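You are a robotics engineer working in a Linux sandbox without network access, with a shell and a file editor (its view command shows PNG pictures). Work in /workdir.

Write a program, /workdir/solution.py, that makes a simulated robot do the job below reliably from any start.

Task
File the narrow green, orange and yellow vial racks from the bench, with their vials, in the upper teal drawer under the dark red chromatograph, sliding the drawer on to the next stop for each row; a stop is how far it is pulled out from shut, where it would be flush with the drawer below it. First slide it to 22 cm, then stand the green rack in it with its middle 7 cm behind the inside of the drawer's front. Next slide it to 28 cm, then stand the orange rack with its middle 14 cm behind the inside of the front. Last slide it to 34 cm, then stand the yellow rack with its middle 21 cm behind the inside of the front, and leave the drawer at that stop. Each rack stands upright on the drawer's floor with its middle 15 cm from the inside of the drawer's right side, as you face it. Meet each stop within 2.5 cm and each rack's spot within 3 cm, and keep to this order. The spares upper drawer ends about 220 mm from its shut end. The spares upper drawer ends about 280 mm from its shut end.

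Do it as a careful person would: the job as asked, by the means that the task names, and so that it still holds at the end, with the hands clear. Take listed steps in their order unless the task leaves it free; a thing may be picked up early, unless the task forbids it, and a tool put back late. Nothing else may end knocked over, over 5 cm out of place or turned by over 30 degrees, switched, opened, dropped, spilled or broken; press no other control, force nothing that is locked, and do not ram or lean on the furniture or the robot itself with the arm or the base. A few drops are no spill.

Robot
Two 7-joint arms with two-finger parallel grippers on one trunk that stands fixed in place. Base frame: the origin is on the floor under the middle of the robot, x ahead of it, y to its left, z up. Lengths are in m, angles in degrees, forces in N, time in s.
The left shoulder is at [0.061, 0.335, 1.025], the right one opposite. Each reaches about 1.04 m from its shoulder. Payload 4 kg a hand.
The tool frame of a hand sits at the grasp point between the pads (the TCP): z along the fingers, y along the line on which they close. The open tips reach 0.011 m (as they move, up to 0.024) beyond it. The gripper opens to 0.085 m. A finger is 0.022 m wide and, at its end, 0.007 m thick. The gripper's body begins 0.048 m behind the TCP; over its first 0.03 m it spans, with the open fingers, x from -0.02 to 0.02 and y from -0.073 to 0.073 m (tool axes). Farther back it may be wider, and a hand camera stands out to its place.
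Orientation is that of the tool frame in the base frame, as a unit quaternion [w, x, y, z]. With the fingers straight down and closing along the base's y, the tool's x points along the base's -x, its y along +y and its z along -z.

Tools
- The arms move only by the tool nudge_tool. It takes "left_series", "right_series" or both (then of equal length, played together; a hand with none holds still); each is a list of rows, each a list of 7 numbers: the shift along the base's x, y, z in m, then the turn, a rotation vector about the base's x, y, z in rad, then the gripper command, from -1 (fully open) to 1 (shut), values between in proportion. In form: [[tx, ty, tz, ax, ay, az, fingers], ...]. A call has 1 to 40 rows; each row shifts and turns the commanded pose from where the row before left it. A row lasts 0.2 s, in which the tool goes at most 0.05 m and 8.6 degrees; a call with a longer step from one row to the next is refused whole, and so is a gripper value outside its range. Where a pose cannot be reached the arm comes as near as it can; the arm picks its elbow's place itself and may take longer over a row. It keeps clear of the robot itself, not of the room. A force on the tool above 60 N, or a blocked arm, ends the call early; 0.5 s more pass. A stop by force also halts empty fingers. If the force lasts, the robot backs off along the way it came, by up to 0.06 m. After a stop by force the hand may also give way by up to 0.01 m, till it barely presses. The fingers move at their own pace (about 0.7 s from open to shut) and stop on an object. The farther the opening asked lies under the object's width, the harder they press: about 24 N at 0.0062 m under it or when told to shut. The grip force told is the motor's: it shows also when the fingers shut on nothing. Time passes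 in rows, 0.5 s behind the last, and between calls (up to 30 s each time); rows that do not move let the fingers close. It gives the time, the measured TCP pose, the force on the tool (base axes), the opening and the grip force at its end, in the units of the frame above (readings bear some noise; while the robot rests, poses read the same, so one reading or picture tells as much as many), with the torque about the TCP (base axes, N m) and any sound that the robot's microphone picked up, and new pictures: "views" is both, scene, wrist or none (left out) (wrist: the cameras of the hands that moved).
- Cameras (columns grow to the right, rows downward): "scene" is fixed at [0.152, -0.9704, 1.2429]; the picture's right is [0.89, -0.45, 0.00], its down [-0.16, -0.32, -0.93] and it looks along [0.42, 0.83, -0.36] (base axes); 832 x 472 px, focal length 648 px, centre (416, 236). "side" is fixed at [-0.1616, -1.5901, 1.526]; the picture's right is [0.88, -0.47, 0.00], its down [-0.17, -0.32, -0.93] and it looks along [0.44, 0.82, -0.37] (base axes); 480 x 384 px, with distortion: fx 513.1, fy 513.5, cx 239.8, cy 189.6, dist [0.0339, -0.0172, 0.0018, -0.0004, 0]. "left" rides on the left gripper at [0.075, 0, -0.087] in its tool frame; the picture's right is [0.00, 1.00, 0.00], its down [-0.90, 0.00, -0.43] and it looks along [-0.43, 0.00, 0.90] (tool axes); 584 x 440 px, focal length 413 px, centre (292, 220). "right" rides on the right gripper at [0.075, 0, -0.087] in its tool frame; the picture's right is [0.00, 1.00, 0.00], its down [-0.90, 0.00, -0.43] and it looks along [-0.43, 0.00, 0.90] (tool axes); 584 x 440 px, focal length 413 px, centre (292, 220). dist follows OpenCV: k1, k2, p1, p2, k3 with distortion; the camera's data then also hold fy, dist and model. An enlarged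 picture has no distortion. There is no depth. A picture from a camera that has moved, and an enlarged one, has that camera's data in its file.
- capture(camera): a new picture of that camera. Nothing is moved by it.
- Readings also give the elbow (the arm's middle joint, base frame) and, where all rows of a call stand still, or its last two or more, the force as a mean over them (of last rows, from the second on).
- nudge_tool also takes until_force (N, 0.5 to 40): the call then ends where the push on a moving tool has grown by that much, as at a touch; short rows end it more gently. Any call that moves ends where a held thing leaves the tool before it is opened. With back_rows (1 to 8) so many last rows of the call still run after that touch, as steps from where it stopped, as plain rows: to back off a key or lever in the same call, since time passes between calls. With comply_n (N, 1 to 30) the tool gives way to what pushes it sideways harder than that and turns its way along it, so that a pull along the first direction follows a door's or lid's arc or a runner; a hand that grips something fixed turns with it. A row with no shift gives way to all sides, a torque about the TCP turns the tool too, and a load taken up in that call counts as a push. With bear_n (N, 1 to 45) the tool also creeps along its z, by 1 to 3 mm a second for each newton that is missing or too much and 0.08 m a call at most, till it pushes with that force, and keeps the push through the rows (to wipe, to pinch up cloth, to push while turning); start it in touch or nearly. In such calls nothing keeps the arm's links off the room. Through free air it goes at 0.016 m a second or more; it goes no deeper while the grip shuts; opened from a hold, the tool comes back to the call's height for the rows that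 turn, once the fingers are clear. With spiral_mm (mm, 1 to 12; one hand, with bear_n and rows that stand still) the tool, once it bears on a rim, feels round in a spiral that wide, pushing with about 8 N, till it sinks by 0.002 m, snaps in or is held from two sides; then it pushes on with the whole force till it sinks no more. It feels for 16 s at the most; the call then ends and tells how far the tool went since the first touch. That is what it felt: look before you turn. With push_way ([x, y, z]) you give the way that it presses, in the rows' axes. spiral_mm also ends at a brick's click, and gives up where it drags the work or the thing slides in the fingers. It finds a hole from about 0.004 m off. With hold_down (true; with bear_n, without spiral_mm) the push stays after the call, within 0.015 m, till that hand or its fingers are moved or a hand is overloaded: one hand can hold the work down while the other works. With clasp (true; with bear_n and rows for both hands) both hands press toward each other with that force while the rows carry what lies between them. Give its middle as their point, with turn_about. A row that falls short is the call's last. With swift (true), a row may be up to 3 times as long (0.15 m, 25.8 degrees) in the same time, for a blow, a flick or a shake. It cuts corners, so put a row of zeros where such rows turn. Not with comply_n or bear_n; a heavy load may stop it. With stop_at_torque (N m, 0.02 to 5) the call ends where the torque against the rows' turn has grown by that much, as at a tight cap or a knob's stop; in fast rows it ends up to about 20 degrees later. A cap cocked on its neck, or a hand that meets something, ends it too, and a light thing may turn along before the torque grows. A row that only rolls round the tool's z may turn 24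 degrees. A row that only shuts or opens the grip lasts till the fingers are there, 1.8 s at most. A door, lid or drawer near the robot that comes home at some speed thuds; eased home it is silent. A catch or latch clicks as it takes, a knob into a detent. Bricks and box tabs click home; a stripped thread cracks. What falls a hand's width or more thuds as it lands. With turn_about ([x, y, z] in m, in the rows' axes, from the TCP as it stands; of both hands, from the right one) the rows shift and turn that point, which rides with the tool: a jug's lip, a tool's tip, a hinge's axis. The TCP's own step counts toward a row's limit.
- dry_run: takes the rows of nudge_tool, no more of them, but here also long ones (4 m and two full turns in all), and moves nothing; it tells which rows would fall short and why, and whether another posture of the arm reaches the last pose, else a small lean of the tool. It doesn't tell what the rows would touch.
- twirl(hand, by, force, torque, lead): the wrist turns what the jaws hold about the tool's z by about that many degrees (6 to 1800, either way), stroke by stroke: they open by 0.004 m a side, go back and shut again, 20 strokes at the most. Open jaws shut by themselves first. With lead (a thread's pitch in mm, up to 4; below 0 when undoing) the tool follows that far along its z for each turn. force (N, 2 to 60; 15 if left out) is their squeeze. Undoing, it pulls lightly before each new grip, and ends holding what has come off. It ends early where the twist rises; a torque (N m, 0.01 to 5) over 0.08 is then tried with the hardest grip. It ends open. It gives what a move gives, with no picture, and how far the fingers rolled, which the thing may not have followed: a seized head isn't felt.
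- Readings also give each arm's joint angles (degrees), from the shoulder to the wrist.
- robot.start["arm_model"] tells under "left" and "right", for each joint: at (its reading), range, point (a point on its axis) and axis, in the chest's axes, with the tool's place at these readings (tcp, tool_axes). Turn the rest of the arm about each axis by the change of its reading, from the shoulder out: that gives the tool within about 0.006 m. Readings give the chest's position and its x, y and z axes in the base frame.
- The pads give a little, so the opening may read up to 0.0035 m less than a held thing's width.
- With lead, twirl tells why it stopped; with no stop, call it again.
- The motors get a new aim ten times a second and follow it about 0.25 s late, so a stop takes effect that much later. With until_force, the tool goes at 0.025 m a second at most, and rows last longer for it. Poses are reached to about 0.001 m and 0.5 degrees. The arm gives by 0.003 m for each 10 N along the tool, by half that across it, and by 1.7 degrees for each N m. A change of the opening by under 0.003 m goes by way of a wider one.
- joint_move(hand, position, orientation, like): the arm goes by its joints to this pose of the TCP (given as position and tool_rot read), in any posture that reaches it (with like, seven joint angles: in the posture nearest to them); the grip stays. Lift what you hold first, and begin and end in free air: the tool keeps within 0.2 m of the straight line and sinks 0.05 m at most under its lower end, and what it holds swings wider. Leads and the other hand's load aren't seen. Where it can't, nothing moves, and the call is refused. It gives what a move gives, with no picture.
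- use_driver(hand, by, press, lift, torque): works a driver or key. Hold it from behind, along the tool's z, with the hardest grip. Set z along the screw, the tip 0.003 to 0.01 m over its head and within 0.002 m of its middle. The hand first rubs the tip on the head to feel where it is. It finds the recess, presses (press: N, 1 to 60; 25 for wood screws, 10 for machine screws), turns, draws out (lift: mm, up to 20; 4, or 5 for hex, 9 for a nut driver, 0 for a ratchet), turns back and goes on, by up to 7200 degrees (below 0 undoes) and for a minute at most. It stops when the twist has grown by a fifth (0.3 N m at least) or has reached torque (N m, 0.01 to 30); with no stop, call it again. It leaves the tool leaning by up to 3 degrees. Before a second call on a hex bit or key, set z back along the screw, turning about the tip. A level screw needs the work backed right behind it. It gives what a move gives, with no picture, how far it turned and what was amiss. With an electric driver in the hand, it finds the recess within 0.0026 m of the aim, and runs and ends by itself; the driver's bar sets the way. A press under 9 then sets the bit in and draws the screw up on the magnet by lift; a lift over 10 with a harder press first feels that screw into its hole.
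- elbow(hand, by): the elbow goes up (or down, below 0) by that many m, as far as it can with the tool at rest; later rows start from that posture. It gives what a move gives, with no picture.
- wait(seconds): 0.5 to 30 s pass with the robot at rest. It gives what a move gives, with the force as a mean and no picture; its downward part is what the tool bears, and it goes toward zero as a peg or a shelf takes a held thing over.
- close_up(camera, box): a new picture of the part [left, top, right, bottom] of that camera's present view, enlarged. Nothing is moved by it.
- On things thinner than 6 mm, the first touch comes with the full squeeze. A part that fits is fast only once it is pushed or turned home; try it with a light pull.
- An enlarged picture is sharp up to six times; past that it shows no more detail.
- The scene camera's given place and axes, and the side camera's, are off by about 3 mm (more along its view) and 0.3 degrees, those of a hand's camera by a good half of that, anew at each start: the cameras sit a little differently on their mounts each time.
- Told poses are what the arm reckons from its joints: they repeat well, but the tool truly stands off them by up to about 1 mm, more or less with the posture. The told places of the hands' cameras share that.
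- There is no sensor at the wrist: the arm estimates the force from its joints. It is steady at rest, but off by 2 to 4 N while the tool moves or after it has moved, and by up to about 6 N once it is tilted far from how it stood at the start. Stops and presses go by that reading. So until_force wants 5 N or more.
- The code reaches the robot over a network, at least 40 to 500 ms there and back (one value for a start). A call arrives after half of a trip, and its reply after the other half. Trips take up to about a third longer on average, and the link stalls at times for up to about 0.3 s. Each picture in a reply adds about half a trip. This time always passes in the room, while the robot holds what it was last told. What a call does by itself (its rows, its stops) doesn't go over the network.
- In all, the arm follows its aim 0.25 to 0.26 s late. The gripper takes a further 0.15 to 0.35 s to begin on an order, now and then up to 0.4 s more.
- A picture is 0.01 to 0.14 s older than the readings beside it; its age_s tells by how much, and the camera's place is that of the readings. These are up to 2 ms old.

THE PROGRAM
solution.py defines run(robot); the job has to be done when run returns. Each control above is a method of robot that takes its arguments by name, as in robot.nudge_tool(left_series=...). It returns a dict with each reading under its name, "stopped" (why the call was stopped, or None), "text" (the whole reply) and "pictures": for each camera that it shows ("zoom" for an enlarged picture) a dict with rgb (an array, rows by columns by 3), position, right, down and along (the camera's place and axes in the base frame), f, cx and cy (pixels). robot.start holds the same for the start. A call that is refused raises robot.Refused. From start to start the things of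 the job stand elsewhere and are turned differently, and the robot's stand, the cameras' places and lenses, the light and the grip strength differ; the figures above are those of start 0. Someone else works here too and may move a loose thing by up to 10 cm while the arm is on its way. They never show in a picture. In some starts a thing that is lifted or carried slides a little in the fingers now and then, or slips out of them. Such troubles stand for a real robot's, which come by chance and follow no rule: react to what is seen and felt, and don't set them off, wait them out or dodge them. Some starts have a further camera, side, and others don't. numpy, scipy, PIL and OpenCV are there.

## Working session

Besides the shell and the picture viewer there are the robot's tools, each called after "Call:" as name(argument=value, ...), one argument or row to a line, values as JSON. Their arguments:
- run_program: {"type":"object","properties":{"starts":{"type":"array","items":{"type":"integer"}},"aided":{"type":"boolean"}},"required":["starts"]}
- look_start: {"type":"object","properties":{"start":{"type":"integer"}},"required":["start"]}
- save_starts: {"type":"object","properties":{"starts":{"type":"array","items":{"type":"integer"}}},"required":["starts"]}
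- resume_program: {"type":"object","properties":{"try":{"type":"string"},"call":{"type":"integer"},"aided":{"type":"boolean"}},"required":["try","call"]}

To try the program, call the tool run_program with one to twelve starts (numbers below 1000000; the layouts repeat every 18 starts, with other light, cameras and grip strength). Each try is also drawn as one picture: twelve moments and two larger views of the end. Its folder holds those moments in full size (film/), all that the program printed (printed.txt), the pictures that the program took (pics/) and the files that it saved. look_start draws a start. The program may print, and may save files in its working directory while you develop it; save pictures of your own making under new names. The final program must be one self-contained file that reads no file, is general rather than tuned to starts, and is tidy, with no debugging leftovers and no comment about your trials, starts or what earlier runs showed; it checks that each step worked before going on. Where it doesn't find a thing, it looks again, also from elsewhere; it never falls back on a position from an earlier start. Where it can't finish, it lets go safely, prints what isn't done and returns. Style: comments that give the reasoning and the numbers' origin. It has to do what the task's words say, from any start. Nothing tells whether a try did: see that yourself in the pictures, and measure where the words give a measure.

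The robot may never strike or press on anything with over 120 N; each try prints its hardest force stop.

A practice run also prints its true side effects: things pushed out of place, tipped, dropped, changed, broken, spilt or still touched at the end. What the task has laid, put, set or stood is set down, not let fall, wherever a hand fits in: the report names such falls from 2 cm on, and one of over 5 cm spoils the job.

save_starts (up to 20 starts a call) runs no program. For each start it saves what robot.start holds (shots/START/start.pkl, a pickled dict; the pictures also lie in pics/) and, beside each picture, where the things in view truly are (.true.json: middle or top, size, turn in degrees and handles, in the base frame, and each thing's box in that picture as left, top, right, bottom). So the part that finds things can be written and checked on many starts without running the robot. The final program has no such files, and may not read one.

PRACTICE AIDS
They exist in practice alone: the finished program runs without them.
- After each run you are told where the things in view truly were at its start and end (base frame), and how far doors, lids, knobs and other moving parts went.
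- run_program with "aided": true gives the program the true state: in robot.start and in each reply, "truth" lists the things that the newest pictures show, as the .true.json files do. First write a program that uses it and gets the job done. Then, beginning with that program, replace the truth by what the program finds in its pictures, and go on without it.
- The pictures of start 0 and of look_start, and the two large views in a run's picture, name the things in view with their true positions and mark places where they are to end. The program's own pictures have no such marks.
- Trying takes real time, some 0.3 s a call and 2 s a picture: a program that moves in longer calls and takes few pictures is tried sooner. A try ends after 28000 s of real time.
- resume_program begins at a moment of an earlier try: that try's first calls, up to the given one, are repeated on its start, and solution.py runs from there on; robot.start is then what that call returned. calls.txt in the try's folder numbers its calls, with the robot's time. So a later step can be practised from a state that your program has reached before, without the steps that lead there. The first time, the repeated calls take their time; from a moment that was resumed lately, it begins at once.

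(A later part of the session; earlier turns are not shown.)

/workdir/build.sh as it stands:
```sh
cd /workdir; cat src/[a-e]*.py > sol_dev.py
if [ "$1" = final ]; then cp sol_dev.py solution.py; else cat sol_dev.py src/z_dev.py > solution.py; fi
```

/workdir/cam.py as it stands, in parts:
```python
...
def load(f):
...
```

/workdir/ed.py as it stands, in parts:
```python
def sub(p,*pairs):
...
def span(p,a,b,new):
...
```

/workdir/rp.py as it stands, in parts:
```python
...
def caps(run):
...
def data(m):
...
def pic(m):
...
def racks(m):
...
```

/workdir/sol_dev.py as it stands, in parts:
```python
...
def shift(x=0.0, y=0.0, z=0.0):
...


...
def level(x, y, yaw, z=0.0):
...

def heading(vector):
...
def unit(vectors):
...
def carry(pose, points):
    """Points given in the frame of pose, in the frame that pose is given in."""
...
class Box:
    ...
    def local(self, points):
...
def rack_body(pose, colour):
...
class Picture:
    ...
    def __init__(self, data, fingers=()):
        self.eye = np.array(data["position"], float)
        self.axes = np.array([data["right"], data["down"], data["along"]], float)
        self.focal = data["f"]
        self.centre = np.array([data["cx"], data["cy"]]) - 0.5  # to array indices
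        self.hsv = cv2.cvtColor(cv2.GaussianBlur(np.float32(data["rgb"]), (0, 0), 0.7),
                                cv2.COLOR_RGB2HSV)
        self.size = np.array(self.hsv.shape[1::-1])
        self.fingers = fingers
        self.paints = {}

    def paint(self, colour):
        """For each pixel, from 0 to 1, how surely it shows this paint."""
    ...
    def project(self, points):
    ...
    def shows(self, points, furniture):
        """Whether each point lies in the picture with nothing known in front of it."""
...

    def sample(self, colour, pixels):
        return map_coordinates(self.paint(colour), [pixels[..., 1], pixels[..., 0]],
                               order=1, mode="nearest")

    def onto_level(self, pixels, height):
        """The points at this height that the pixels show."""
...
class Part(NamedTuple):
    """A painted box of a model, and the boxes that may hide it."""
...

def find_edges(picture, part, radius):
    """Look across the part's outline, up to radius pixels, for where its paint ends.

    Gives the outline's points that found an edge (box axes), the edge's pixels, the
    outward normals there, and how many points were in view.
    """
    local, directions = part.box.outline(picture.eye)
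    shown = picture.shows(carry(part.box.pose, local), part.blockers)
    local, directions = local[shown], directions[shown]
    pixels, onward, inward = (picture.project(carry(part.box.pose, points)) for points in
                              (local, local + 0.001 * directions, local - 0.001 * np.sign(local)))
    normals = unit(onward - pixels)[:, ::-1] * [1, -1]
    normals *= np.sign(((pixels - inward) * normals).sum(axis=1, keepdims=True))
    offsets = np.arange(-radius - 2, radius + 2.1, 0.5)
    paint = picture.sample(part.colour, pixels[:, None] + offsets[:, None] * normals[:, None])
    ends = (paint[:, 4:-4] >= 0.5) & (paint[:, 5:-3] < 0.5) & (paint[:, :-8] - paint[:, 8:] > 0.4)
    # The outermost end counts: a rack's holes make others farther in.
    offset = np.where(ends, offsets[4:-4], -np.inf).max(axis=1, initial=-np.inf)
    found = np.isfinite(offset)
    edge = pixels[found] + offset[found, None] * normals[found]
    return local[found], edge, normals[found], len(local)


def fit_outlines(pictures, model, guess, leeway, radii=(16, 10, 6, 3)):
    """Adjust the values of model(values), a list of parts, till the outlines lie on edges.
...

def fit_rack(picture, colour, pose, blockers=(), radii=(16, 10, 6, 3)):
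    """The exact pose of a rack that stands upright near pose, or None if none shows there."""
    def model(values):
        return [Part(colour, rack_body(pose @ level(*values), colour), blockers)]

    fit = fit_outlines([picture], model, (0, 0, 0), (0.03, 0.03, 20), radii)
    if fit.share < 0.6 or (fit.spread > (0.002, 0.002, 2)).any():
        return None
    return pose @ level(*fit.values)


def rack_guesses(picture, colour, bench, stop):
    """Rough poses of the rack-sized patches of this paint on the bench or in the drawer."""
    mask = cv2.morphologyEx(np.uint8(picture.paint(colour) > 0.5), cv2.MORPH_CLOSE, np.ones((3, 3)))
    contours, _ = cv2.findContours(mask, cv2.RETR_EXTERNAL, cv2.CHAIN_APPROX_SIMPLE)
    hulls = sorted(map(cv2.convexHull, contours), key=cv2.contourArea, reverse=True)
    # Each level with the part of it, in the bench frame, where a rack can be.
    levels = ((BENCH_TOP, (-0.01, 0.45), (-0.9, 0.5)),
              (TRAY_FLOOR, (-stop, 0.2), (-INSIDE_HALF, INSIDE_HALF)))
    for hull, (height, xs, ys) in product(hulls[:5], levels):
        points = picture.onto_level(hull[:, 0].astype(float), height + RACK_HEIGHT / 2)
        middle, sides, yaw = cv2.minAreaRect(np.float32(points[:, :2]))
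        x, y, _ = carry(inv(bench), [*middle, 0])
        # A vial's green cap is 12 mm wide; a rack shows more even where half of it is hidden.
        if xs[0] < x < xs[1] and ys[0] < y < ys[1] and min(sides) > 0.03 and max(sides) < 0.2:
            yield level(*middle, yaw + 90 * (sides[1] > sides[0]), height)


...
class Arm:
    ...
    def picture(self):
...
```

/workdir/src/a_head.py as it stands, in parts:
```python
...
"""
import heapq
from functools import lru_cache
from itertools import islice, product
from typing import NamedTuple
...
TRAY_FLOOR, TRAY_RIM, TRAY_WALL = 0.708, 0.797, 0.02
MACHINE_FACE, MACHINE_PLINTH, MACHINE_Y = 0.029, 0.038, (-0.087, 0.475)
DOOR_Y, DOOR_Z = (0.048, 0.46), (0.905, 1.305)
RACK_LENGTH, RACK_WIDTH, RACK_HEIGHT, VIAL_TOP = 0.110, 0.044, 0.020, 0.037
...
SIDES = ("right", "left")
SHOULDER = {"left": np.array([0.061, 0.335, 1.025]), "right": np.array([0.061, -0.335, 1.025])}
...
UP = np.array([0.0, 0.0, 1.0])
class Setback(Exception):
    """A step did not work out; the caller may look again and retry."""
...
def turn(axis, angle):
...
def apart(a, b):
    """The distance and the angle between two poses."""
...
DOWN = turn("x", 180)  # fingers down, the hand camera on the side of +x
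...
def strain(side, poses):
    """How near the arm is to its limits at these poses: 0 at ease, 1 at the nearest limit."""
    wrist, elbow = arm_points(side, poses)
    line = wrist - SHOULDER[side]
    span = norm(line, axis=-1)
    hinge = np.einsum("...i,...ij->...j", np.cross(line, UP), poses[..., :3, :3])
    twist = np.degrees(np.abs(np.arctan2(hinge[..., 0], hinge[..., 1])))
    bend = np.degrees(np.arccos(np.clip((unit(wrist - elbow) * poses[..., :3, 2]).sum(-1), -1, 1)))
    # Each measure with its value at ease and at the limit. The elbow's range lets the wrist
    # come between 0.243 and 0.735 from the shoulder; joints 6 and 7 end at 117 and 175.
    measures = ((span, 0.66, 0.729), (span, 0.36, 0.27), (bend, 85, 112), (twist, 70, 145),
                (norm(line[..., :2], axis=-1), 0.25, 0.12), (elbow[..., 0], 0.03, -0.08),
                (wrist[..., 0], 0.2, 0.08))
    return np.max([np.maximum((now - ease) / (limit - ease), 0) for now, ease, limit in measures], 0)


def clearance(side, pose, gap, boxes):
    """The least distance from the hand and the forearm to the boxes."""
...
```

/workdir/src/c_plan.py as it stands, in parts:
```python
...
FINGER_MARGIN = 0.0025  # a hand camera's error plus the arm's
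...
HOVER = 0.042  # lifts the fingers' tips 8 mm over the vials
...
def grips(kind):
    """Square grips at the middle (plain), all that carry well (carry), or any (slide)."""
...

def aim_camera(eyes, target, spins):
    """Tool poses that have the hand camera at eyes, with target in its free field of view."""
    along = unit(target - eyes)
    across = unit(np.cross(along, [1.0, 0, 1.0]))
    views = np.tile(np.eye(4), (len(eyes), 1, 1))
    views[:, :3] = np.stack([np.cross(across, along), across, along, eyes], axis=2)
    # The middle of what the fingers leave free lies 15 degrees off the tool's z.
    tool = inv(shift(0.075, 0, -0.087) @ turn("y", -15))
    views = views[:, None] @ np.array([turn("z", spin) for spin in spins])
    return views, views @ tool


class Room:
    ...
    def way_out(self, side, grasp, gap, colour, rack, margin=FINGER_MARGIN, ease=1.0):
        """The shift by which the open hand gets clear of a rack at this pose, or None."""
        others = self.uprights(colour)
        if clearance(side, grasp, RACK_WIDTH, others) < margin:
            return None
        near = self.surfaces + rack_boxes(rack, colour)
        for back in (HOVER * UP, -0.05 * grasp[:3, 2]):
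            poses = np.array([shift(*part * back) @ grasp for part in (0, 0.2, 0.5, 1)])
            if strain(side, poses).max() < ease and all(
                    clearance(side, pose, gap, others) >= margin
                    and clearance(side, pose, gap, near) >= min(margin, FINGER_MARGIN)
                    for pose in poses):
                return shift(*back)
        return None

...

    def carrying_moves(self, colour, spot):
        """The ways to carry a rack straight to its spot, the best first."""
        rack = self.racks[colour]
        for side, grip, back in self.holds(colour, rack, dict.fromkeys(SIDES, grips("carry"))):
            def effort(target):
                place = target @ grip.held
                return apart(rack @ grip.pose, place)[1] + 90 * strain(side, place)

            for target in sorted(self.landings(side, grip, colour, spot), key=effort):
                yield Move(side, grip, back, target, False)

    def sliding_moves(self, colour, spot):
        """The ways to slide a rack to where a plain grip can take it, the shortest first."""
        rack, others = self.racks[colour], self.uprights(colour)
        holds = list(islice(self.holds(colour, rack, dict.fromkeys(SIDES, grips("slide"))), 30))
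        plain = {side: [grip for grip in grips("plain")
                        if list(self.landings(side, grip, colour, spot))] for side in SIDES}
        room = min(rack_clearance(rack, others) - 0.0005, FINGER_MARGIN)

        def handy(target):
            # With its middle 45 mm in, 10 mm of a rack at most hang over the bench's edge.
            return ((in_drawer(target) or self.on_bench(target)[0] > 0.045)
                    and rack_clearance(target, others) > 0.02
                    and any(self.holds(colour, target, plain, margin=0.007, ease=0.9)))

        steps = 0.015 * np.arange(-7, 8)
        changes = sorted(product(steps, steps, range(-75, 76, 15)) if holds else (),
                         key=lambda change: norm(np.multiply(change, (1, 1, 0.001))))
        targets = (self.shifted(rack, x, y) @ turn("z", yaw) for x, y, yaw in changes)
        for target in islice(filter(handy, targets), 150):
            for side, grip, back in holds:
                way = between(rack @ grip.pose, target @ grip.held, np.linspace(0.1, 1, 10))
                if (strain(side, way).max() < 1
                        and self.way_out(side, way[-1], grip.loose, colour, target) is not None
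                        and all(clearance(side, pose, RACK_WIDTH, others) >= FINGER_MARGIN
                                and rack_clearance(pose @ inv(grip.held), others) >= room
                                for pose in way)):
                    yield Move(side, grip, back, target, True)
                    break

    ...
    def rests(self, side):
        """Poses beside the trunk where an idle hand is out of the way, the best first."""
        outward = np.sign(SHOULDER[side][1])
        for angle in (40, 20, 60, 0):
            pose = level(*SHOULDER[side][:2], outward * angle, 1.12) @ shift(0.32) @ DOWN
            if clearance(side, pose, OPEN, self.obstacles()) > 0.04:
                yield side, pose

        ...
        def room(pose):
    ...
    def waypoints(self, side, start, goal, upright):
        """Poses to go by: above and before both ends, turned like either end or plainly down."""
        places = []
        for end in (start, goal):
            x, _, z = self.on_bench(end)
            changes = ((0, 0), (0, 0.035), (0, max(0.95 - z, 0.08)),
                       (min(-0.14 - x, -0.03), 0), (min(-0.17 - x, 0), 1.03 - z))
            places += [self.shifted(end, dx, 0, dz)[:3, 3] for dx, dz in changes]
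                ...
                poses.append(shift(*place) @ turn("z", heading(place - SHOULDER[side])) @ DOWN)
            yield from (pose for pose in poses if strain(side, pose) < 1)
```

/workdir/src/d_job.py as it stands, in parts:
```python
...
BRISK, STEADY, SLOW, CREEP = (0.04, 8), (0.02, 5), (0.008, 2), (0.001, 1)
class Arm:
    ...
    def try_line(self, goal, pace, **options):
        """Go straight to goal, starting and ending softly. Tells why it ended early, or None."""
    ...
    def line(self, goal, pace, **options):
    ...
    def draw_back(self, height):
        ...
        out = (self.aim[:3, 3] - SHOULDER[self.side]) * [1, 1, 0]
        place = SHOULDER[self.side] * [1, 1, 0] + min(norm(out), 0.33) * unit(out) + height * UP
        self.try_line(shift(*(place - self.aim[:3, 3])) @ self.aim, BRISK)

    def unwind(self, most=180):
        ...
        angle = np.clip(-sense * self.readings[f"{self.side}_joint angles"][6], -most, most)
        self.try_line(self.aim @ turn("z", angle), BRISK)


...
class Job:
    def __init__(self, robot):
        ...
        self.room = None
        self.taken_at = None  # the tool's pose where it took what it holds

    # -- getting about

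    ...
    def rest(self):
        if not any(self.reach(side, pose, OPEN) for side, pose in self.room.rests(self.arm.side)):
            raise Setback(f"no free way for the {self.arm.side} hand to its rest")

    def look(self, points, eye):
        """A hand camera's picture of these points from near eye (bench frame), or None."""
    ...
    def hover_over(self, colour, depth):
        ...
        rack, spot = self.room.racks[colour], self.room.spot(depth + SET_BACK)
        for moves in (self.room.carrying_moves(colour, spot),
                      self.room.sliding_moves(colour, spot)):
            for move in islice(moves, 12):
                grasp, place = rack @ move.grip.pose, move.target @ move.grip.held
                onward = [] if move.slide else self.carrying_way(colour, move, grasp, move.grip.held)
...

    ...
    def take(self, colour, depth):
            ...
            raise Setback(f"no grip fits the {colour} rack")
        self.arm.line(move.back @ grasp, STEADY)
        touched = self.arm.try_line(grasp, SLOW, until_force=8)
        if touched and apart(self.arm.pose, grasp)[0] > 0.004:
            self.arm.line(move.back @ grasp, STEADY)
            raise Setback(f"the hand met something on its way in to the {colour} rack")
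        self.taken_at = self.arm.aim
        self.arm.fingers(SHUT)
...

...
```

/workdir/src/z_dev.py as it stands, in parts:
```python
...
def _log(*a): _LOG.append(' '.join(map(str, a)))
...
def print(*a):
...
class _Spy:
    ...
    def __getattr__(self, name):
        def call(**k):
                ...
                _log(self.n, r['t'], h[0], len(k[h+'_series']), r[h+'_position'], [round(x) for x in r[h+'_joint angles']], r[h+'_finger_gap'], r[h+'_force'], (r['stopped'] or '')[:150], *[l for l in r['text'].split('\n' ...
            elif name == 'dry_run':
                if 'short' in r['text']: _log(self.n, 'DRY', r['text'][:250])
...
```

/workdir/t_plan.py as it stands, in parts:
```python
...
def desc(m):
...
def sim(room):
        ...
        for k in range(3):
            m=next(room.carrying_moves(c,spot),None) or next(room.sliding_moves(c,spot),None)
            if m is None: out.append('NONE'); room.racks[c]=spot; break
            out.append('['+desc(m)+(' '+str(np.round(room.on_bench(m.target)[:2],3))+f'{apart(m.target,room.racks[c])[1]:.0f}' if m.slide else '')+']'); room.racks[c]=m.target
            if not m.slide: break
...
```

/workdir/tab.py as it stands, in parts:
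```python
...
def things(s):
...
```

```bash
cd /workdir && grep -c DRY runs/005_*/log.txt; grep -h DRY runs/005_*/log.txt | cut -c1-170 | head -20; python3 - <<'EOF'
import re,glob
for f in sorted(glob.glob('/workdir/runs/005_*/log.txt')):
    t0=0;prev={}
    for l in open(f):
        m=re.match(r'(\d+) ([\d.]+) ([lr]) (\d+) (\[.*?\]) (\[.*?\])',l)
        if m:
            t=float(m[2]); n=int(m[4])
            if t-t0>n*.2+4: print(f[14:24],m[1],m[3],round(t-t0,1),n,prev.get(m[3]),'->',m[5],m[6])
            t0=t;prev[m[3]]=m[6]
EOF
python3 -c "
import pickle
d=pickle.load(open('/workdir/shots/0/start.pkl','rb'))
for s in ('left','right'):
    for k,v in d['arm_model'][s].items(): print(s,k,v)
for i in range(18):
    d=pickle.load(open(f'/workdir/shots/{i}/start.pkl','rb')); print(i,d['left_position'],[round(a) for a in d['left_joint angles']],d['right_position'],[round(a) for a in d['right_joint angles']])
"
```

```text
runs/005_start1/log.txt:0
runs/005_start2/log.txt:0
runs/005_start3/log.txt:0
runs/005_start4/log.txt:0
runs/005_start5/log.txt:0
runs/005_start6/log.txt:2
105 DRY right hand would fall short: row 1, 2, 3, 4 (row 1: joint 1 at its end (1 is at the shoulder); short by 0.038 m and 12.0 degrees; another posture of the arm reach
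106 DRY right hand would fall short: row 1, 2, 3, 4 (row 1: joint 1 at its end (1 is at the shoulder); short by 0.042 m and 13.0 degrees; another posture of the arm reach
left at [12.52, 36.79, -27.66, 70.98, 16.64, 76.07, 140.61]
left range [[-175.0, 175.0], [-126.0, 126.0], [-175.0, 175.0], [2.0, 145.0], [-175.0, 175.0], [-117.0, 117.0], [-175.0, 175.0]]
left point [[0.06, 0.33, -0.1284], [0.0612, 0.3352, 0.0], [0.1855, 0.3142, 0.1685], [0.305, 0.2819, 0.3387], [0.4578, 0.1485, 0.2904], [0.5372, 0.0831, 0.2649], [0.5371, 0.0829, 0.0975]]
left axis [[0.0, 0.0, -1.0], [0.2167, 0.9762, 0.0], [0.5846, -0.1298, 0.8008], [0.5548, 0.7841, -0.278], [0.7501, -0.616, -0.2405], [0.6347, 0.7728, 0.0], [0.0003, -0.0002, -1.0]]
left slides [False, False, False, False, False, False, False]
left tcp [0.5371, 0.0829, -0.0446]
left tool_axes [[-1.0, 0.0001, -0.0003], [0.0001, 1.0, -0.0002], [0.0003, -0.0002, -1.0]]
right at [31.6, 32.54, 64.06, 88.16, -29.67, 77.9, -144.82]
right range [[-175.0, 175.0], [-126.0, 126.0], [-175.0, 175.0], [2.0, 145.0], [-175.0, 175.0], [-117.0, 117.0], [-175.0, 175.0]]
right point [[0.06, -0.33, -0.1284], [0.0628, -0.3346, 0.0], [0.1625, -0.2807, 0.1774], [0.2616, -0.2165, 0.3516], [0.4309, -0.329, 0.3052], [0.5157, -0.3885, 0.2832], [0.5161, -0.3884, 0.1157]]
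right axis [[0.0, 0.0, 1.0], [-0.524, 0.8517, 0.0], [-0.4581, -0.2818, -0.843], [0.4164, 0.7699, -0.4836], [-0.7997, 0.5632, 0.2081], [0.5759, 0.8175, 0.0005], [-0.0016, 0.0005, 1.0]]
right slides [False, False, False, False, False, False, False]
right tcp [0.5163, -0.3885, -0.0263]
right tool_axes [[-1.0, -0.0003, -0.0016], [-0.0003, 1.0, -0.0005], [0.0016, -0.0005, -1.0]]
0 [0.5374, 0.0827, 0.9801] [12, 37, -28, 71, 17, 76, 141] [0.516, -0.3885, 0.9983] [32, 32, 64, 88, -30, 78, -145]
1 [0.5411, 0.5227, 0.9935] [3, 35, 46, 76, -25, 79, -138] [0.4597, 0.0113, 0.9289] [38, 35, -3, 80, 2, 65, 138]
2 [0.3429, 0.3062, 1.1739] [38, -5, 29, 88, 3, 97, 172] [0.4523, -0.0824, 1.0857] [19, 22, -20, 73, 8, 86, 141]
3 [0.5186, 0.4717, 0.9821] [12, 31, 48, 86, -23, 74, -142] [0.5372, -0.085, 0.8913] [13, 41, -25, 80, 18, 63, 139]
4 [0.5604, 0.2805, 0.9128] [-21, 42, -47, 85, 32, 67, 149] [0.5543, -0.276, 0.9199] [-25, 44, -57, 86, 38, 71, 143]
5 [0.4591, 0.0263, 0.9264] [32, 32, -9, 85, 6, 62, 138] [0.4939, -0.3578, 0.9877] [35, 27, 58, 94, -24, 72, -152]
6 [0.5379, 0.0816, 0.9704] [14, 37, -24, 72, 15, 74, 142] [0.475, -0.4089, 0.9979] [29, 25, 58, 95, -22, 72, -146]
7 [0.3462, 0.1452, 1.1801] [29, 4, -4, 78, 0, 98, 147] [0.3974, -0.2317, 1.1607] [-40, 18, -78, 78, 18, 97, 145]
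8 [0.3296, 0.5518, 1.0786] [-29, 5, 12, 95, -1, 80, -139] [0.4264, -0.1718, 1.0988] [-10, 17, -45, 82, 12, 86, 145]
9 [0.4579, -0.0419, 1.1757] [43, 38, -1, 28, 0, 114, 137] [0.4513, -0.541, 1.1014] [1, 21, 45, 76, -15, 89, -138]
10 [0.4093, 0.2087, 1.1121] [-10, 10, -35, 85, 6, 87, 155] [0.4775, -0.2591, 1.072] [-35, 40, -87, 82, 40, 95, 133]
11 [0.3901, 0.5071, 1.1615] [-8, 8, 26, 77, -4, 96, -147] [0.3763, 0.0047, 1.1246] [47, 20, 2, 67, 0, 93, 134]
12 [0.4912, 0.5274, 0.9982] [0, 27, 38, 85, -17, 74, -140] [0.5361, -0.0882, 0.9554] [12, 37, -26, 75, 16, 72, 141]
13 [0.5359, 0.0937, 0.9326] [11, 38, -28, 78, 18, 68, 140] [0.5669, -0.4306, 0.96] [18, 39, 52, 80, -31, 76, -144]
14 [0.4901, 0.2347, 0.9837] [-16, 27, -42, 91, 19, 69, 150] [0.5073, -0.1969, 0.9842] [-11, 31, -45, 86, 22, 72, 144]
15 [0.3895, 0.2447, 1.163] [-46, 24, -94, 80, 25, 101, 137] [0.3477, -0.143, 1.1803] [31, 4, -2, 77, 0, 98, 147]
16 [0.4582, 0.0286, 0.9215] [26, 34, -17, 86, 11, 62, 134] [0.5486, -0.5149, 0.925] [2, 38, 40, 82, -25, 68, -139]
17 [0.542, 0.0341, 1.0824] [26, 38, -13, 47, 8, 96, 144] [0.3651, -0.279, 1.1503] [-60, 26, -104, 86, 25, 99, 138]
```

```bash
cd /workdir && cat ed.py && cat > t_fit.py <<'EOF'
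import sys
from rp import *
from sol_dev import *
import sol_dev
np.set_printoptions(precision=1,suppress=True,linewidth=200)
last=[None]; _f=sol_dev.fit_outlines
def spy(*a,**k): last[0]=_f(*a,**k); return last[0]
sol_dev.fit_outlines=spy
out={}
for run in sys.argv[1:]:
    seen=set()
    for n,m in caps(run).items():
        if m['camera']=='scene' or not m['truth']: continue
        key=tuple(np.round(m['readings'][m['camera']+'_position'],2))
        if key in seen: continue
        seen.add(key); p=pic(m)
        for r in racks(m):
            if min(abs(r[2,3]-.875),abs(r[2,3]-.708))>.002: continue
            top=carry(r,[(x,y,.02) for x in (-.033,-.011,.011,.033) for y in (0,)])
            if not p.shows(top,()).all(): continue
            sc={c:p.sample(c,p.project(top)).mean() for c in('green','orange','yellow')}; c=max(sc,key=sc.get)
            if sc[c]<.4: continue
            d=norm(p.eye-r[:3,3]); g=r@level(.004,-.003,3)
            fit_rack(p,c,g,radii=(30,16,8,4) if d<.22 else (16,10,6,3)); f=last[0]; e=inv(r)@g@level(*f.values)
            out.setdefault((c,'near' if d<.22 else 'far',r[2,3]<.8),[]).append((1000*e[0,3],1000*e[1,3],heading(e[:3,0]),100*f.share))
            if f.share<.6: print(run,n,c,round(d,2),np.array(out[(c,'near' if d<.22 else 'far',r[2,3]<.8)][-1]))
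for k,v in sorted(out.items()):
    v=np.array(v); print(k,len(v),'rms',np.sqrt((v[:,:3]**2).mean(0)),'max',np.abs(v[:,:3]).max(0),'share',np.percentile(v[:,3],[0,10,50]))
EOF
OPENBLAS_NUM_THREADS=1 python3 t_fit.py runs/004_* runs/005_* | tail -9
python3 - <<'EOF'
from ed import *
sub('src/b_vision.py',
('''        self.hsv = cv2.cvtColor(cv2.GaussianBlur(np.float32(data["rgb"]), (0, 0), 0.7),
                                cv2.COLOR_RGB2HSV)
''','''        rgb = cv2.GaussianBlur(np.float32(data["rgb"]), (0, 0), 0.7)
        self.hsv = cv2.cvtColor(rgb, cv2.COLOR_RGB2HSV)
        self.contrast = norm(np.concatenate(np.gradient(rgb, axis=(0, 1)), axis=2), axis=2)
'''),
('''    def sample(self, colour, pixels):
        return map_coordinates(self.paint(colour), [pixels[..., 1], pixels[..., 0]],
                               order=1, mode="nearest")

''',''),
('''def find_edges(''','''def profiles(image, pixels, normals, offsets):
    """For each pixel, the image's values at these offsets along its normal."""
    columns, rows = (pixels[:, None] + offsets[:, None] * normals[:, None]).transpose(2, 0, 1)
    return map_coordinates(image, [rows, columns], order=1, mode="nearest")


def find_edges('''),
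('''picture.sample(part.colour, pixels[:, None] + offsets[:, None] * normals[:, None])''','''profiles(picture.paint(part.colour), pixels, normals, offsets)'''),
('''    edge = pixels[found] + offset[found, None] * normals[found]
    return local[found], edge, normals[found], len(local)
''','''    normals = normals[found]
    edge = pixels[found] + offset[found, None] * normals
    # Blur spreads a strong paint by up to 3 pixels; the true edge is the steepest change.
    offsets = np.arange(-3, 1.6, 0.5)
    edge += offsets[profiles(picture.contrast, edge, normals, offsets).argmax(axis=1), None] * normals
    return local[found], edge, normals, len(local)
'''))
EOF
sh build.sh; sed -i 's/p.sample(c,p.project(top)).mean()/profiles(p.paint(c),p.project(top),0*top[:,:2],np.zeros(1)).mean()/' t_fit.py; echo; OPENBLAS_NUM_THREADS=1 python3 t_fit.py runs/004_* runs/005_*
```

```text
def sub(p,*pairs):
    s=open(p).read()
    for a,b in pairs:
        assert s.count(a)==1,(p,a,s.count(a))
        s=s.replace(a,b)
    open(p,'w').write(s)
def span(p,a,b,new):
    s=open(p).read(); i=s.index(a); j=s.index(b,i) if b else len(s)
    open(p,'w').write(s[:i]+new+s[j:])
('green', 'near', np.True_) 1 rms [4.9 5.5 0.2] max [4.9 5.5 0.2] share [40. 40. 40.]
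('orange', 'far', np.False_) 21 rms [ 2.  12.2  5.8] max [ 5.  44.9 26.4] share [39.5 55.8 96.5]
('orange', 'far', np.True_) 20 rms [1.3 2.6 1. ] max [3.2 8.2 3.6] share [ 4.7 61.8 94.8]
('orange', 'near', np.False_) 6 rms [1.2 1.8 0.2] max [2.2 3.4 0.4] share [50.7 60.2 95.9]
('orange', 'near', np.True_) 3 rms [1.8 2.5 0.7] max [2.1 3.  1.1] share [58.9 60.9 68.9]
('yellow', 'far', np.False_) 24 rms [2.6 9.9 0.5] max [11.  46.7  1.8] share [48.4 62.3 83.7]
('yellow', 'far', np.True_) 6 rms [0.9 1.9 0.2] max [1.7 3.1 0.4] share [95.3 95.3 97.1]
('yellow', 'near', np.False_) 5 rms [0.7 0.8 0.2] max [1.3 1.3 0.4] share [65.1 73.7 92.1]
('yellow', 'near', np.True_) 2 rms [2.  2.2 0.2] max [2.2 2.6 0.3] share [86.  86.7 89.5]

runs/004_start0 67 green 0.46 [ 1.1 -4.6  0.2 53.5]
runs/004_start0 110 green 0.46 [ 0.9 -4.8  0.2 52.3]
runs/004_start0 125 green 0.34 [ 0.3  7.7  0.  55.8]
runs/004_start0 125 orange 0.32 [-0.5 -1.4 -0.3 54.4]
runs/004_start0 136 green 0.41 [ 0.5  4.5  0.3 48.8]
runs/005_start1 16 green 0.48 [-5.6  3.4  4.8 39.5]
runs/005_start1 65 green 0.46 [ 1.6  0.3  3.1 48.8]
runs/005_start1 101 green 0.47 [-0.1  3.7 -0.2 48.8]
runs/005_start1 147 green 0.41 [ 1.2 -7.3 -0.4 58.1]
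runs/005_start2 83 green 0.46 [ 0.7  7.9  1.  53.5]
runs/005_start2 92 orange 0.18 [ 1.8  1.3 -0.  52. ]
runs/005_start3 134 green 0.46 [ 2.1  0.7  0.3 54.7]
runs/005_start3 170 green 0.46 [-0.1  4.   0.5 53.5]
runs/005_start3 170 orange 0.49 [-0.2 -0.5 -0.5 44.2]
runs/005_start3 193 green 0.41 [ 0.1 -5.   0.2 58.1]
runs/005_start3 205 orange 0.19 [ 2.8  2.4 -0.1 44.6]
runs/005_start3 216 green 0.41 [ 1.7 -8.   0.1 57. ]
runs/005_start5 17 orange 0.5 [ -5.1 -48.7  -7.4  43. ]
runs/005_start5 17 yellow 0.56 [ -9.7 -50.8  -1.   37.7]
runs/005_start5 64 green 0.46 [ 0.2  5.6 -0.1 50. ]
runs/005_start5 77 green 0.31 [-0.5  1.  -0.4 47.7]
runs/005_start5 80 green 0.2 [-6.1 -4.4  5.9 22.8]
runs/005_start5 111 green 0.34 [ 0.4 -3.   4.6 36. ]
runs/005_start5 122 green 0.41 [ 0.1 -3.3 -0.5 57. ]
runs/005_start6 17 orange 0.51 [ -3.4 -28.3  25.2  32.6]
runs/005_start6 80 green 0.46 [ 0.6 -7.4  0.2 50. ]
runs/005_start6 93 orange 0.31 [2.1 9.6 8.9 4.7]
runs/005_start6 118 green 0.46 [ 0.1 -1.6  3.2 54.7]
runs/005_start6 133 green 0.34 [-0.2  1.6  5.1 37.2]
('green', 'far', np.False_) 17 rms [2.7 1.9 1.2] max [5.6 3.4 4.8] share [39.5 76.5 93.8]
('green', 'far', np.True_) 32 rms [1.1 4.2 1.5] max [2.7 8.  5.1] share [36.  48.8 57. ]
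('green', 'near', np.False_) 11 rms [1.9 1.5 0.3] max [3.1 3.  0.6] share [69.8 73.1 91.9]
('green', 'near', np.True_) 1 rms [6.1 4.4 5.9] max [6.1 4.4 5.9] share [22.8 22.8 22.8]
('orange', 'far', np.False_) 21 rms [ 2.  12.5  5.7] max [ 5.1 48.7 25.2] share [32.6 93.  96.5]
('orange', 'far', np.True_) 20 rms [1.2 2.9 2.1] max [2.5 9.6 8.9] share [ 4.7 53.4 88.4]
('orange', 'near', np.False_) 6 rms [1.1 1.8 0.2] max [1.9 3.4 0.3] share [52.  69.6 95.3]
('orange', 'near', np.True_) 3 rms [2.1 2.4 0.4] max [2.8 2.7 0.6] share [44.6 50.1 71.7]
('yellow', 'far', np.False_) 24 rms [ 2.5 10.6  0.4] max [ 9.7 50.8  1. ] share [37.7 76.7 82.6]
('yellow', 'far', np.True_) 6 rms [0.9 2.  0.3] max [1.6 3.4 0.5] share [89.5 89.5 90.7]
('yellow', 'near', np.False_) 5 rms [0.5 0.8 0.2] max [0.8 1.3 0.3] share [85.5 86.7 89.3]
('yellow', 'near', np.True_) 2 rms [1.7 2.2 0.2] max [1.7 2.6 0.3] share [90.7 90.8 91.3]
```

```bash
cd /workdir && python3 - <<'EOF'
from ed import *
span('src/b_vision.py','def fit_rack(','def rack_guesses(','''def fit_rack(picture, colour, pose, blockers=(), radii=(16, 10, 6, 4)):
    """The exact pose of a rack that stands upright near pose, or None if none shows there."""
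    def model(values):
        # The last value takes up the camera's error along its view, which scales the picture.
        seen = shift(*values[3] * picture.axes[2]) @ pose @ level(*values[:3])
        return [Part(colour, rack_body(seen, colour), blockers)]

    fit = fit_outlines([picture], model, (0, 0, 0, 0), (0.03, 0.03, 20, 0.0005), radii)
    if fit.share < 0.6 or abs(fit.values[3]) > 0.012 or (fit.spread[:3] > (0.002, 0.002, 2)).any():
        return None
    return pose @ level(*fit.values[:3])


''')
sub('t_fit.py',('level(*f.values)','level(*f.values[:3])'),('(16,10,6,3)','(16,10,6,4)'),('100*f.share))','100*f.share,1000*f.values[3]))'),("[0,10,50]))","[0,10,50]),'along',np.percentile(v[:,4],[0,50,100]))"),('if f.share<.6:','if f.share<.6 and r[2,3]>.8:'))
EOF
sh build.sh; OPENBLAS_NUM_THREADS=1 python3 t_fit.py runs/004_* runs/005_*
cat > t_bench.py <<'EOF'
import sys,re
from rp import *
from sol_dev import *
from tab import things
np.set_printoptions(precision=2,suppress=True,linewidth=200)
E=[]
for run in sys.argv[1:]:
    s=int(run.split('start')[1]); dr=[t for t in things(s%18) if t['name']=='spares upper drawer' and 'handles' in t][0]
    u=-unit(np.array(dr['axis'])); h=np.array(dr['handles'][0])+.108*u; true=np.array([*h[:2],heading(u),.08])
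    log=open(run+'/log.txt').read().split('The drawer stands')[0]; ns=[int(x) for x in re.findall(r'(\d+) PIC [lr]',log)]
    C=caps(run); P=[pic(C[n]) for n in ns]
    f=fit_outlines(P,drawer_parts,true+[.004,.003,.3,.005],(0.02, 0.03, 2, 0.02),(24, 16, 10, 6, 3, 3))
    e=(f.values-true)*[1000,1000,1,1000]; E.append(e); print(run,len(P),e,f.spread*[1000,1000,1,1000],round(f.share,2))
print(np.mean(E,0),np.std(E,0))
EOF
OPENBLAS_NUM_THREADS=1 python3 t_bench.py runs/004_* runs/005_*
```

```text
runs/005_start1 16 green 0.48 [ 5.9  0.5 -3.9 52.3 11.2]
runs/005_start5 17 orange 0.5 [ -5.2 -48.5  -6.9  43.   -0. ]
runs/005_start5 17 yellow 0.56 [-46.6 -99.2  -9.   54.9 -57.1]
runs/005_start6 17 orange 0.51 [ -3.8 -29.1  24.7  34.9   0. ]
('green', 'far', np.False_) 17 rms [2.6 1.5 1. ] max [5.9 3.  3.9] share [52.3 77.3 95.3] along [-9.9 -0.3 11.2]
('green', 'far', np.True_) 32 rms [ 4.6 10.7  0.3] max [12.9 27.6  0.7] share [54.7 59.5 69.2] along [ 0.1 20.2 49.5]
('green', 'near', np.False_) 11 rms [1.9 1.5 0.3] max [3.3 2.9 0.6] share [84.9 91.9 98.4] along [-5.8 -0.4  2. ]
('green', 'near', np.True_) 1 rms [ 2.2 11.9  0.2] max [ 2.2 11.9  0.2] share [66.1 66.1 66.1] along [24.1 24.1 24.1]
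('orange', 'far', np.False_) 21 rms [ 2.1 12.5  5.6] max [ 5.2 48.5 24.7] share [34.9 91.9 96.5] along [-8.8 -1.7  0.2]
('orange', 'far', np.True_) 20 rms [3.4 5.6 2.1] max [13.3 18.7  9.1] share [ 4.7 65.3 89.1] along [-0.6  0.5 52.8]
('orange', 'near', np.False_) 6 rms [1.  1.9 0.1] max [2.2 3.5 0.2] share [ 90.7  95.3 100. ] along [-5.   0.3  1.3]
('orange', 'near', np.True_) 3 rms [1.2 5.2 0.2] max [1.5 8.1 0.4] share [59.3 61.8 71.7] along [0.  1.  9.5]
('yellow', 'far', np.False_) 24 rms [ 9.6 20.4  1.9] max [46.6 99.2  9. ] share [54.9 76.7 82.6] along [-57.1  -0.1   0.9]
('yellow', 'far', np.True_) 6 rms [1.  1.9 0.3] max [1.7 3.3 0.5] share [89.5 89.5 91.3] along [-0.2  0.1  1.8]
('yellow', 'near', np.False_) 5 rms [0.6 0.8 0.2] max [1.  1.3 0.2] share [92.1 92.5 93. ] along [-2.5  0.1  2.7]
('yellow', 'near', np.True_) 2 rms [1.6 2.2 0.2] max [1.8 2.6 0.3] share [90.7 90.8 91.3] along [-0.4  0.4  1.1]
runs/004_start0 4 [0.82 0.39 0.01 1.37] [0.44 0.16 0.04 0.43] 0.61
runs/005_start1 4 [ 1.52  1.88 -0.17  2.56] [0.39 0.18 0.05 0.37] 0.69
runs/005_start2 4 [ 3.18 -0.7  -0.11  3.21] [0.31 0.22 0.06 0.35] 0.67
runs/005_start3 4 [ 1.25 -0.03 -0.13  1.28] [0.35 0.16 0.04 0.35] 0.66
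runs/005_start4 4 [ 2.28 -0.02 -0.08  2.48] [0.4  0.16 0.04 0.41] 0.66
runs/005_start5 4 [-0.52  1.27  0.06  0.5 ] [0.35 0.2  0.04 0.37] 0.62
runs/005_start6 4 [-3.38  3.16 -0.24 -4.3 ] [0.32 0.19 0.04 0.35] 0.47
[ 0.73  0.85 -0.1   1.02] [1.99 1.24 0.1  2.33]
```

```bash
cd /workdir && python3 - <<'EOF'
from ed import *
sub('src/b_vision.py',
('''        # The last value takes up the camera's error along its view, which scales the picture.
        seen = shift(*values[3] * picture.axes[2]) @ pose @ level(*values[:3])
        return [Part(colour, rack_body(seen, colour), blockers)]
''','''        # The camera may sit up to 6 mm off along its view, which scales the picture.
        error = shift(*0.006 * np.tanh(values[3]) * picture.axes[2])
        return [Part(colour, rack_body(error @ pose @ level(*values[:3]), colour), blockers)]
'''),
('(0.03, 0.03, 20, 0.0005)','(0.03, 0.03, 20, 0.1)'),(' or abs(fit.values[3]) > 0.012',''))
sub('src/a_head.py',
('(-0.087, 0.475)','(-0.092, 0.475)'),
('''    # Each measure with its value at ease and at the limit. The elbow's range lets the wrist
    # come between 0.243 and 0.735 from the shoulder; joints 6 and 7 end at 117 and 175.
''','''    ahead = ((elbow - SHOULDER[side])[..., :2] * unit(line[..., :2])).sum(-1)
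    # Each measure with its value at ease and at the limit. The elbow's range lets the wrist
    # come between 0.243 and 0.735 from the shoulder; joints 6 and 7 end at 117 and 175.
    # An elbow that passes back over the shoulder winds joint 1 up toward its end.
'''),
('''(elbow[..., 0], 0.03, -0.08),''','''(ahead, 0.12, 0.035),'''))
sub('src/c_plan.py',
('''        for back in (HOVER * UP, -0.05 * grasp[:3, 2]):
''','''        for back in (HOVER * grasp[:3, 2] / grasp[2, 2], HOVER * UP):  # along the fingers, or up
'''),
('''    def carrying_moves(self, colour, spot):''','''    def carrying_moves(self, colour, spot, margin):'''),
('''        rack = self.racks[colour]
        for side, grip, back in self.holds(colour, rack, dict.fromkeys(SIDES, grips("carry"))):
''','''        rack, choices = self.racks[colour], dict.fromkeys(SIDES, grips("carry"))
        for side, grip, back in self.holds(colour, rack, choices, margin):
'''),
('''    def sliding_moves(self, colour, spot):''','''    def sliding_moves(self, colour, spot, margin):'''),
('''        holds = list(islice(self.holds(colour, rack, dict.fromkeys(SIDES, grips("slide"))), 30))
''','''        choices = dict.fromkeys(SIDES, grips("slide"))
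        holds = list(islice(self.holds(colour, rack, choices, margin), 30))
'''),
('margin=0.007, ease=0.9','margin=0.011, ease=0.9'),
('''clearance(side, pose, RACK_WIDTH, others) >= FINGER_MARGIN
''','''clearance(side, pose, RACK_WIDTH, others) >= margin
'''),
('''        for angle in (40, 20, 60, 0):
            pose = level(*SHOULDER[side][:2], outward * angle, 1.12) @ shift(0.32) @ DOWN
''','''        for angle in (45, 25, 60, 5):
            pose = station(side, outward * angle)
'''),
('''            yield from (pose for pose in poses if strain(side, pose) < 1)
''','''            yield from (pose for pose in poses if strain(side, pose) < 1)
        if not upright:
            yield from (station(side, angle) for angle in range(-75, 76, 25))
'''),
('''def aim_camera(''','''def station(side, angle):
    """An easy pose of the hand, well above the bench, at this bearing from its shoulder."""
    return level(*SHOULDER[side][:2], angle, 1.1) @ shift(0.39) @ DOWN


def aim_camera('''))
sub('src/d_job.py',
('min(norm(out), 0.33)','min(norm(out), 0.36)'),
('''        self.try_line(self.aim @ turn("z", angle), BRISK)
''','''        if abs(angle) > 5:
            self.try_line(self.aim @ turn("z", angle), BRISK)

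    def square_up(self):
        """Bring the shoulder in line with the hand; over many moves it creeps round to its end."""
        sense = self.robot.start["arm_model"][self.side]["axis"][0][2]
        bearing = sense * heading(self.aim[:3, 3] - SHOULDER[self.side])
        if abs(self.readings[f"{self.side}_joint angles"][0] - bearing) > 40:
            with suppress(self.robot.Refused):
                self.readings.update(self.robot.joint_move(
                    hand=self.side, position=self.readings[f"{self.side}_position"],
                    orientation=self.readings[f"{self.side}_tool_rot"],
                    like=[float(bearing), 10, 0, 85, 0, 85, 0]))
                self.aim = self.pose
'''),
('''            raise Setback(f"no free way for the {self.arm.side} hand to its rest")
''','''            raise Setback(f"no free way for the {self.arm.side} hand to its rest")
        self.arm.square_up()
'''),
('''        self.taken_at = None  # the tool's pose where it took what it holds
''','''        self.taken_at = None  # the tool's pose where it took what it holds
        self.margin = 0.006  # from fingers to walls: thrice the usual error of the bench's fit
'''),
('''        for moves in (self.room.carrying_moves(colour, spot),
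                      self.room.sliding_moves(colour, spot)):
            for move in islice(moves, 12):
''','''        plans = (self.room.carrying_moves, self.room.sliding_moves)
        for share, moves in product((1, 0.5, 0.1), plans):
            for move in islice(moves(colour, spot, share * self.margin), 12):
'''),
('''        touched = self.arm.try_line(grasp, SLOW, until_force=8)
        if touched and apart(self.arm.pose, grasp)[0] > 0.004:
            self.arm.line(move.back @ grasp, STEADY)
            raise Setback(f"the hand met something on its way in to the {colour} rack")
''','''        if self.arm.try_line(grasp, SLOW, until_force=7):
            if apart(self.arm.pose, grasp)[0] > 0.006:
                self.arm.line(move.back @ grasp, STEADY)
                self.margin += 0.003
                raise Setback(f"the hand met something on its way in to the {colour} rack")
            # Nearly there will do; but the tips need 3 mm of room, as they advance in shutting.
            self.arm.line(self.arm.aim @ shift(z=-0.003), SLOW)
'''),
('''            self.arm.line(move.back @ grasp, STEADY)
            raise Setback(f"the fingers did not''','''            self.arm.line(move.back @ grasp, STEADY)
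            self.margin /= 2
            raise Setback(f"the fingers did not'''))
sub('src/a_head.py',('import heapq\n','import heapq\nfrom contextlib import suppress\n'))
sub('t_plan.py',('m=next(room.carrying_moves(c,spot),None) or next(room.sliding_moves(c,spot),None)','m,mg=next(((m,mg) for mg in (6,3,.6) for f in (room.carrying_moves,room.sliding_moves) for m in f(c,spot,mg/1000)),(None,0))'),("out.append('['+desc(m)","out.append('['+(f'M{mg} ' if mg<6 else '')+desc(m)"))
sub('src/z_dev.py',("""            elif name == 'dry_run':""","""            elif name == 'joint_move':
                self.last = r; h = k['hand']
                _log(self.n, r['t'], 'JOINT', h[0], r[h+'_position'], [round(x) for x in r[h+'_joint angles']], r['stopped'])
            elif name == 'dry_run':"""))
EOF
sh build.sh; OPENBLAS_NUM_THREADS=1 timeout 550 python3 t_plan.py $(seq 0 17)
```

```text
0 [ 0.65  -0.061] Dr [l SLIDE c2.31 p65 r-0 s0 a-32 [ 0.052 -0.169]0] [r  c0.03 p10 r-0 s0 a-0] Dr [r  c0.11 p0 r4 s0 a0] Dr [r  c0.14 p10 r4 s0 a-0] 1.4
1 [0.7   0.289] Dl [l  c0.56 p40 r-0 s10 a-0] Dl [l  c0.67 p20 r8 s10 a-0] Dr [r  c0.81 p-30 r-3 s20 a0] 0.5
2 [0.75  0.339] Dl [l SLIDE c2.34 p45 r-0 s0 a-40 [ 0.056 -0.158]15] [l  c0.25 p30 r-0 s0 a-0] Dl [l SLIDE c1.76 p40 r6 s28 a-0 [ 0.065 -0.279]30] [l  c0.47 p30 r3 s10 a-0] Dl [r  c1.76 p-40 r-6 s28 a0] 1.8
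3 [0.7   0.289] Dl [l SLIDE c4.11 p45 r-0 s0 a-57 [ 0.06  -0.157]15] [l  c0.27 p20 r-0 s0 a-12] Dl [l  c0.67 p20 r8 s10 a-0] Dr [r  c0.81 p-30 r-3 s20 a0] 1.6
4 [0.7   0.089] Dl [l SLIDE c2.31 p65 r-0 s0 a-32 [ 0.059 -0.163]15] [r  c0.22 p20 r-0 s10 a-0] Dr [r  c0.47 p-30 r3 s10 a0] Dr [r  c0.44 p0 r8 s0 a0] 1.5
5 [ 0.65  -0.061] Dr [r SLIDE c2.76 p45 r-0 s0 a-45 [ 0.057 -0.153]15] [r  c0.36 p30 r-0 s10 a-0] Dr [r  c0.11 p0 r4 s0 a0] Dr [r  c0.14 p10 r4 s0 a-0] 1.4
6 [ 0.65  -0.061] Dr [r SLIDE c3.57 p45 r-0 s0 a-52 [ 0.053 -0.161]15] [r  c0.22 p20 r-0 s10 a-0] Dr [r  c0.11 p0 r4 s0 a0] Dr [r  c0.14 p10 r4 s0 a-0] 1.5
7 [0.7   0.089] Dl [l SLIDE c1.39 p30 r-0 s0 a-32 [ 0.048 -0.148]15] [r  c0.36 p30 r-0 s10 a-0] Dr [r  c0.47 p-30 r3 s10 a0] Dr [r  c0.44 p0 r8 s0 a0] 1.4
8 [0.8   0.089] Dl [l SLIDE c3.40 p45 r-0 s0 a-51 [ 0.057 -0.162]15] [r  c0.44 p40 r-0 s0 a-0] Dl [r SLIDE c1.68 p-50 r3 s28 a0 [ 0.065 -0.279]45] [r  c0.47 p-30 r-3 s10 a0] Dl [r  c1.76 p40 r6 s28 a-0] 1.4
9 [ 0.6   -0.111] Dr [r  c0.30 p10 r4 s0 a-12] Dr [r  c0.00 p0 r-0 s0 a0] Dl [r  c0.03 p10 r-0 s0 a-0] 0.3
10 [0.65  0.139] Dl [l  c1.33 p50 r-0 s0 a-24] Dr [r  c0.22 p-20 r4 s0 a0] Dr [r  c0.11 p0 r4 s0 a-0] 0.5
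11 [0.6   0.489] Dl [l  c0.03 p10 r-0 s0 a-0] Dl [l  c0.00 p0 r-0 s0 a0] Dl [l  c0.03 p10 r-0 s0 a-0] 0.3
12 [0.7   0.289] Dl [l  c0.11 p20 r-0 s0 a-0] Dl [l  c0.67 p20 r8 s10 a-0] Dr [r  c0.81 p-30 r-3 s20 a0] 0.5
13 [ 0.65  -0.061] Dr [r  c1.08 p40 r-0 s0 a-24] Dr [r  c0.11 p0 r4 s0 a0] Dr [r  c0.14 p10 r4 s0 a-0] 0.4
14 [0.7   0.089] Dl [M3 l SLIDE c4.50 p45 r-0 s0 a-60 [ 0.051 -0.152]15] [r  c0.27 p20 r-0 s0 a-12] Dr [r  c0.47 p-30 r3 s10 a0] Dr [r  c0.44 p0 r8 s0 a0] 2.3
15 [0.8   0.189] Dl [l SLIDE c2.31 p65 r-0 s0 a-32 [ 0.058 -0.157]15] [r  c0.44 p40 r-0 s0 a-0] Dl [r SLIDE c1.68 p-50 r3 s28 a0 [ 0.05  -0.279]45] [r  c0.47 p-30 r-3 s10 a0] Dl [r SLIDE c1.68 p-50 r3 s28 a0 [ 0.065 -0.419]45] [r  c0.47 p-30 r-3 s10 a0] 1.7
16 [ 0.65  -0.061] Dr [r SLIDE c4.50 p45 r-0 s0 a-60 [ 0.061 -0.16 ]15] [r  c0.25 p30 r-0 s0 a-0] Dr [r  c0.11 p0 r4 s0 a0] Dr [r  c0.14 p10 r4 s0 a-0] 1.5
17 [ 0.77  -0.149] Dr [r SLIDE c2.30 p30 r-0 s0 a-43 [ 0.05  -0.152]15] [r  c0.22 p20 r-0 s10 a-0] Dr [r  c0.00 p0 r0 s0 a-0] Dl [r  c0.00 p0 r0 s0 a-0] 1.6
```

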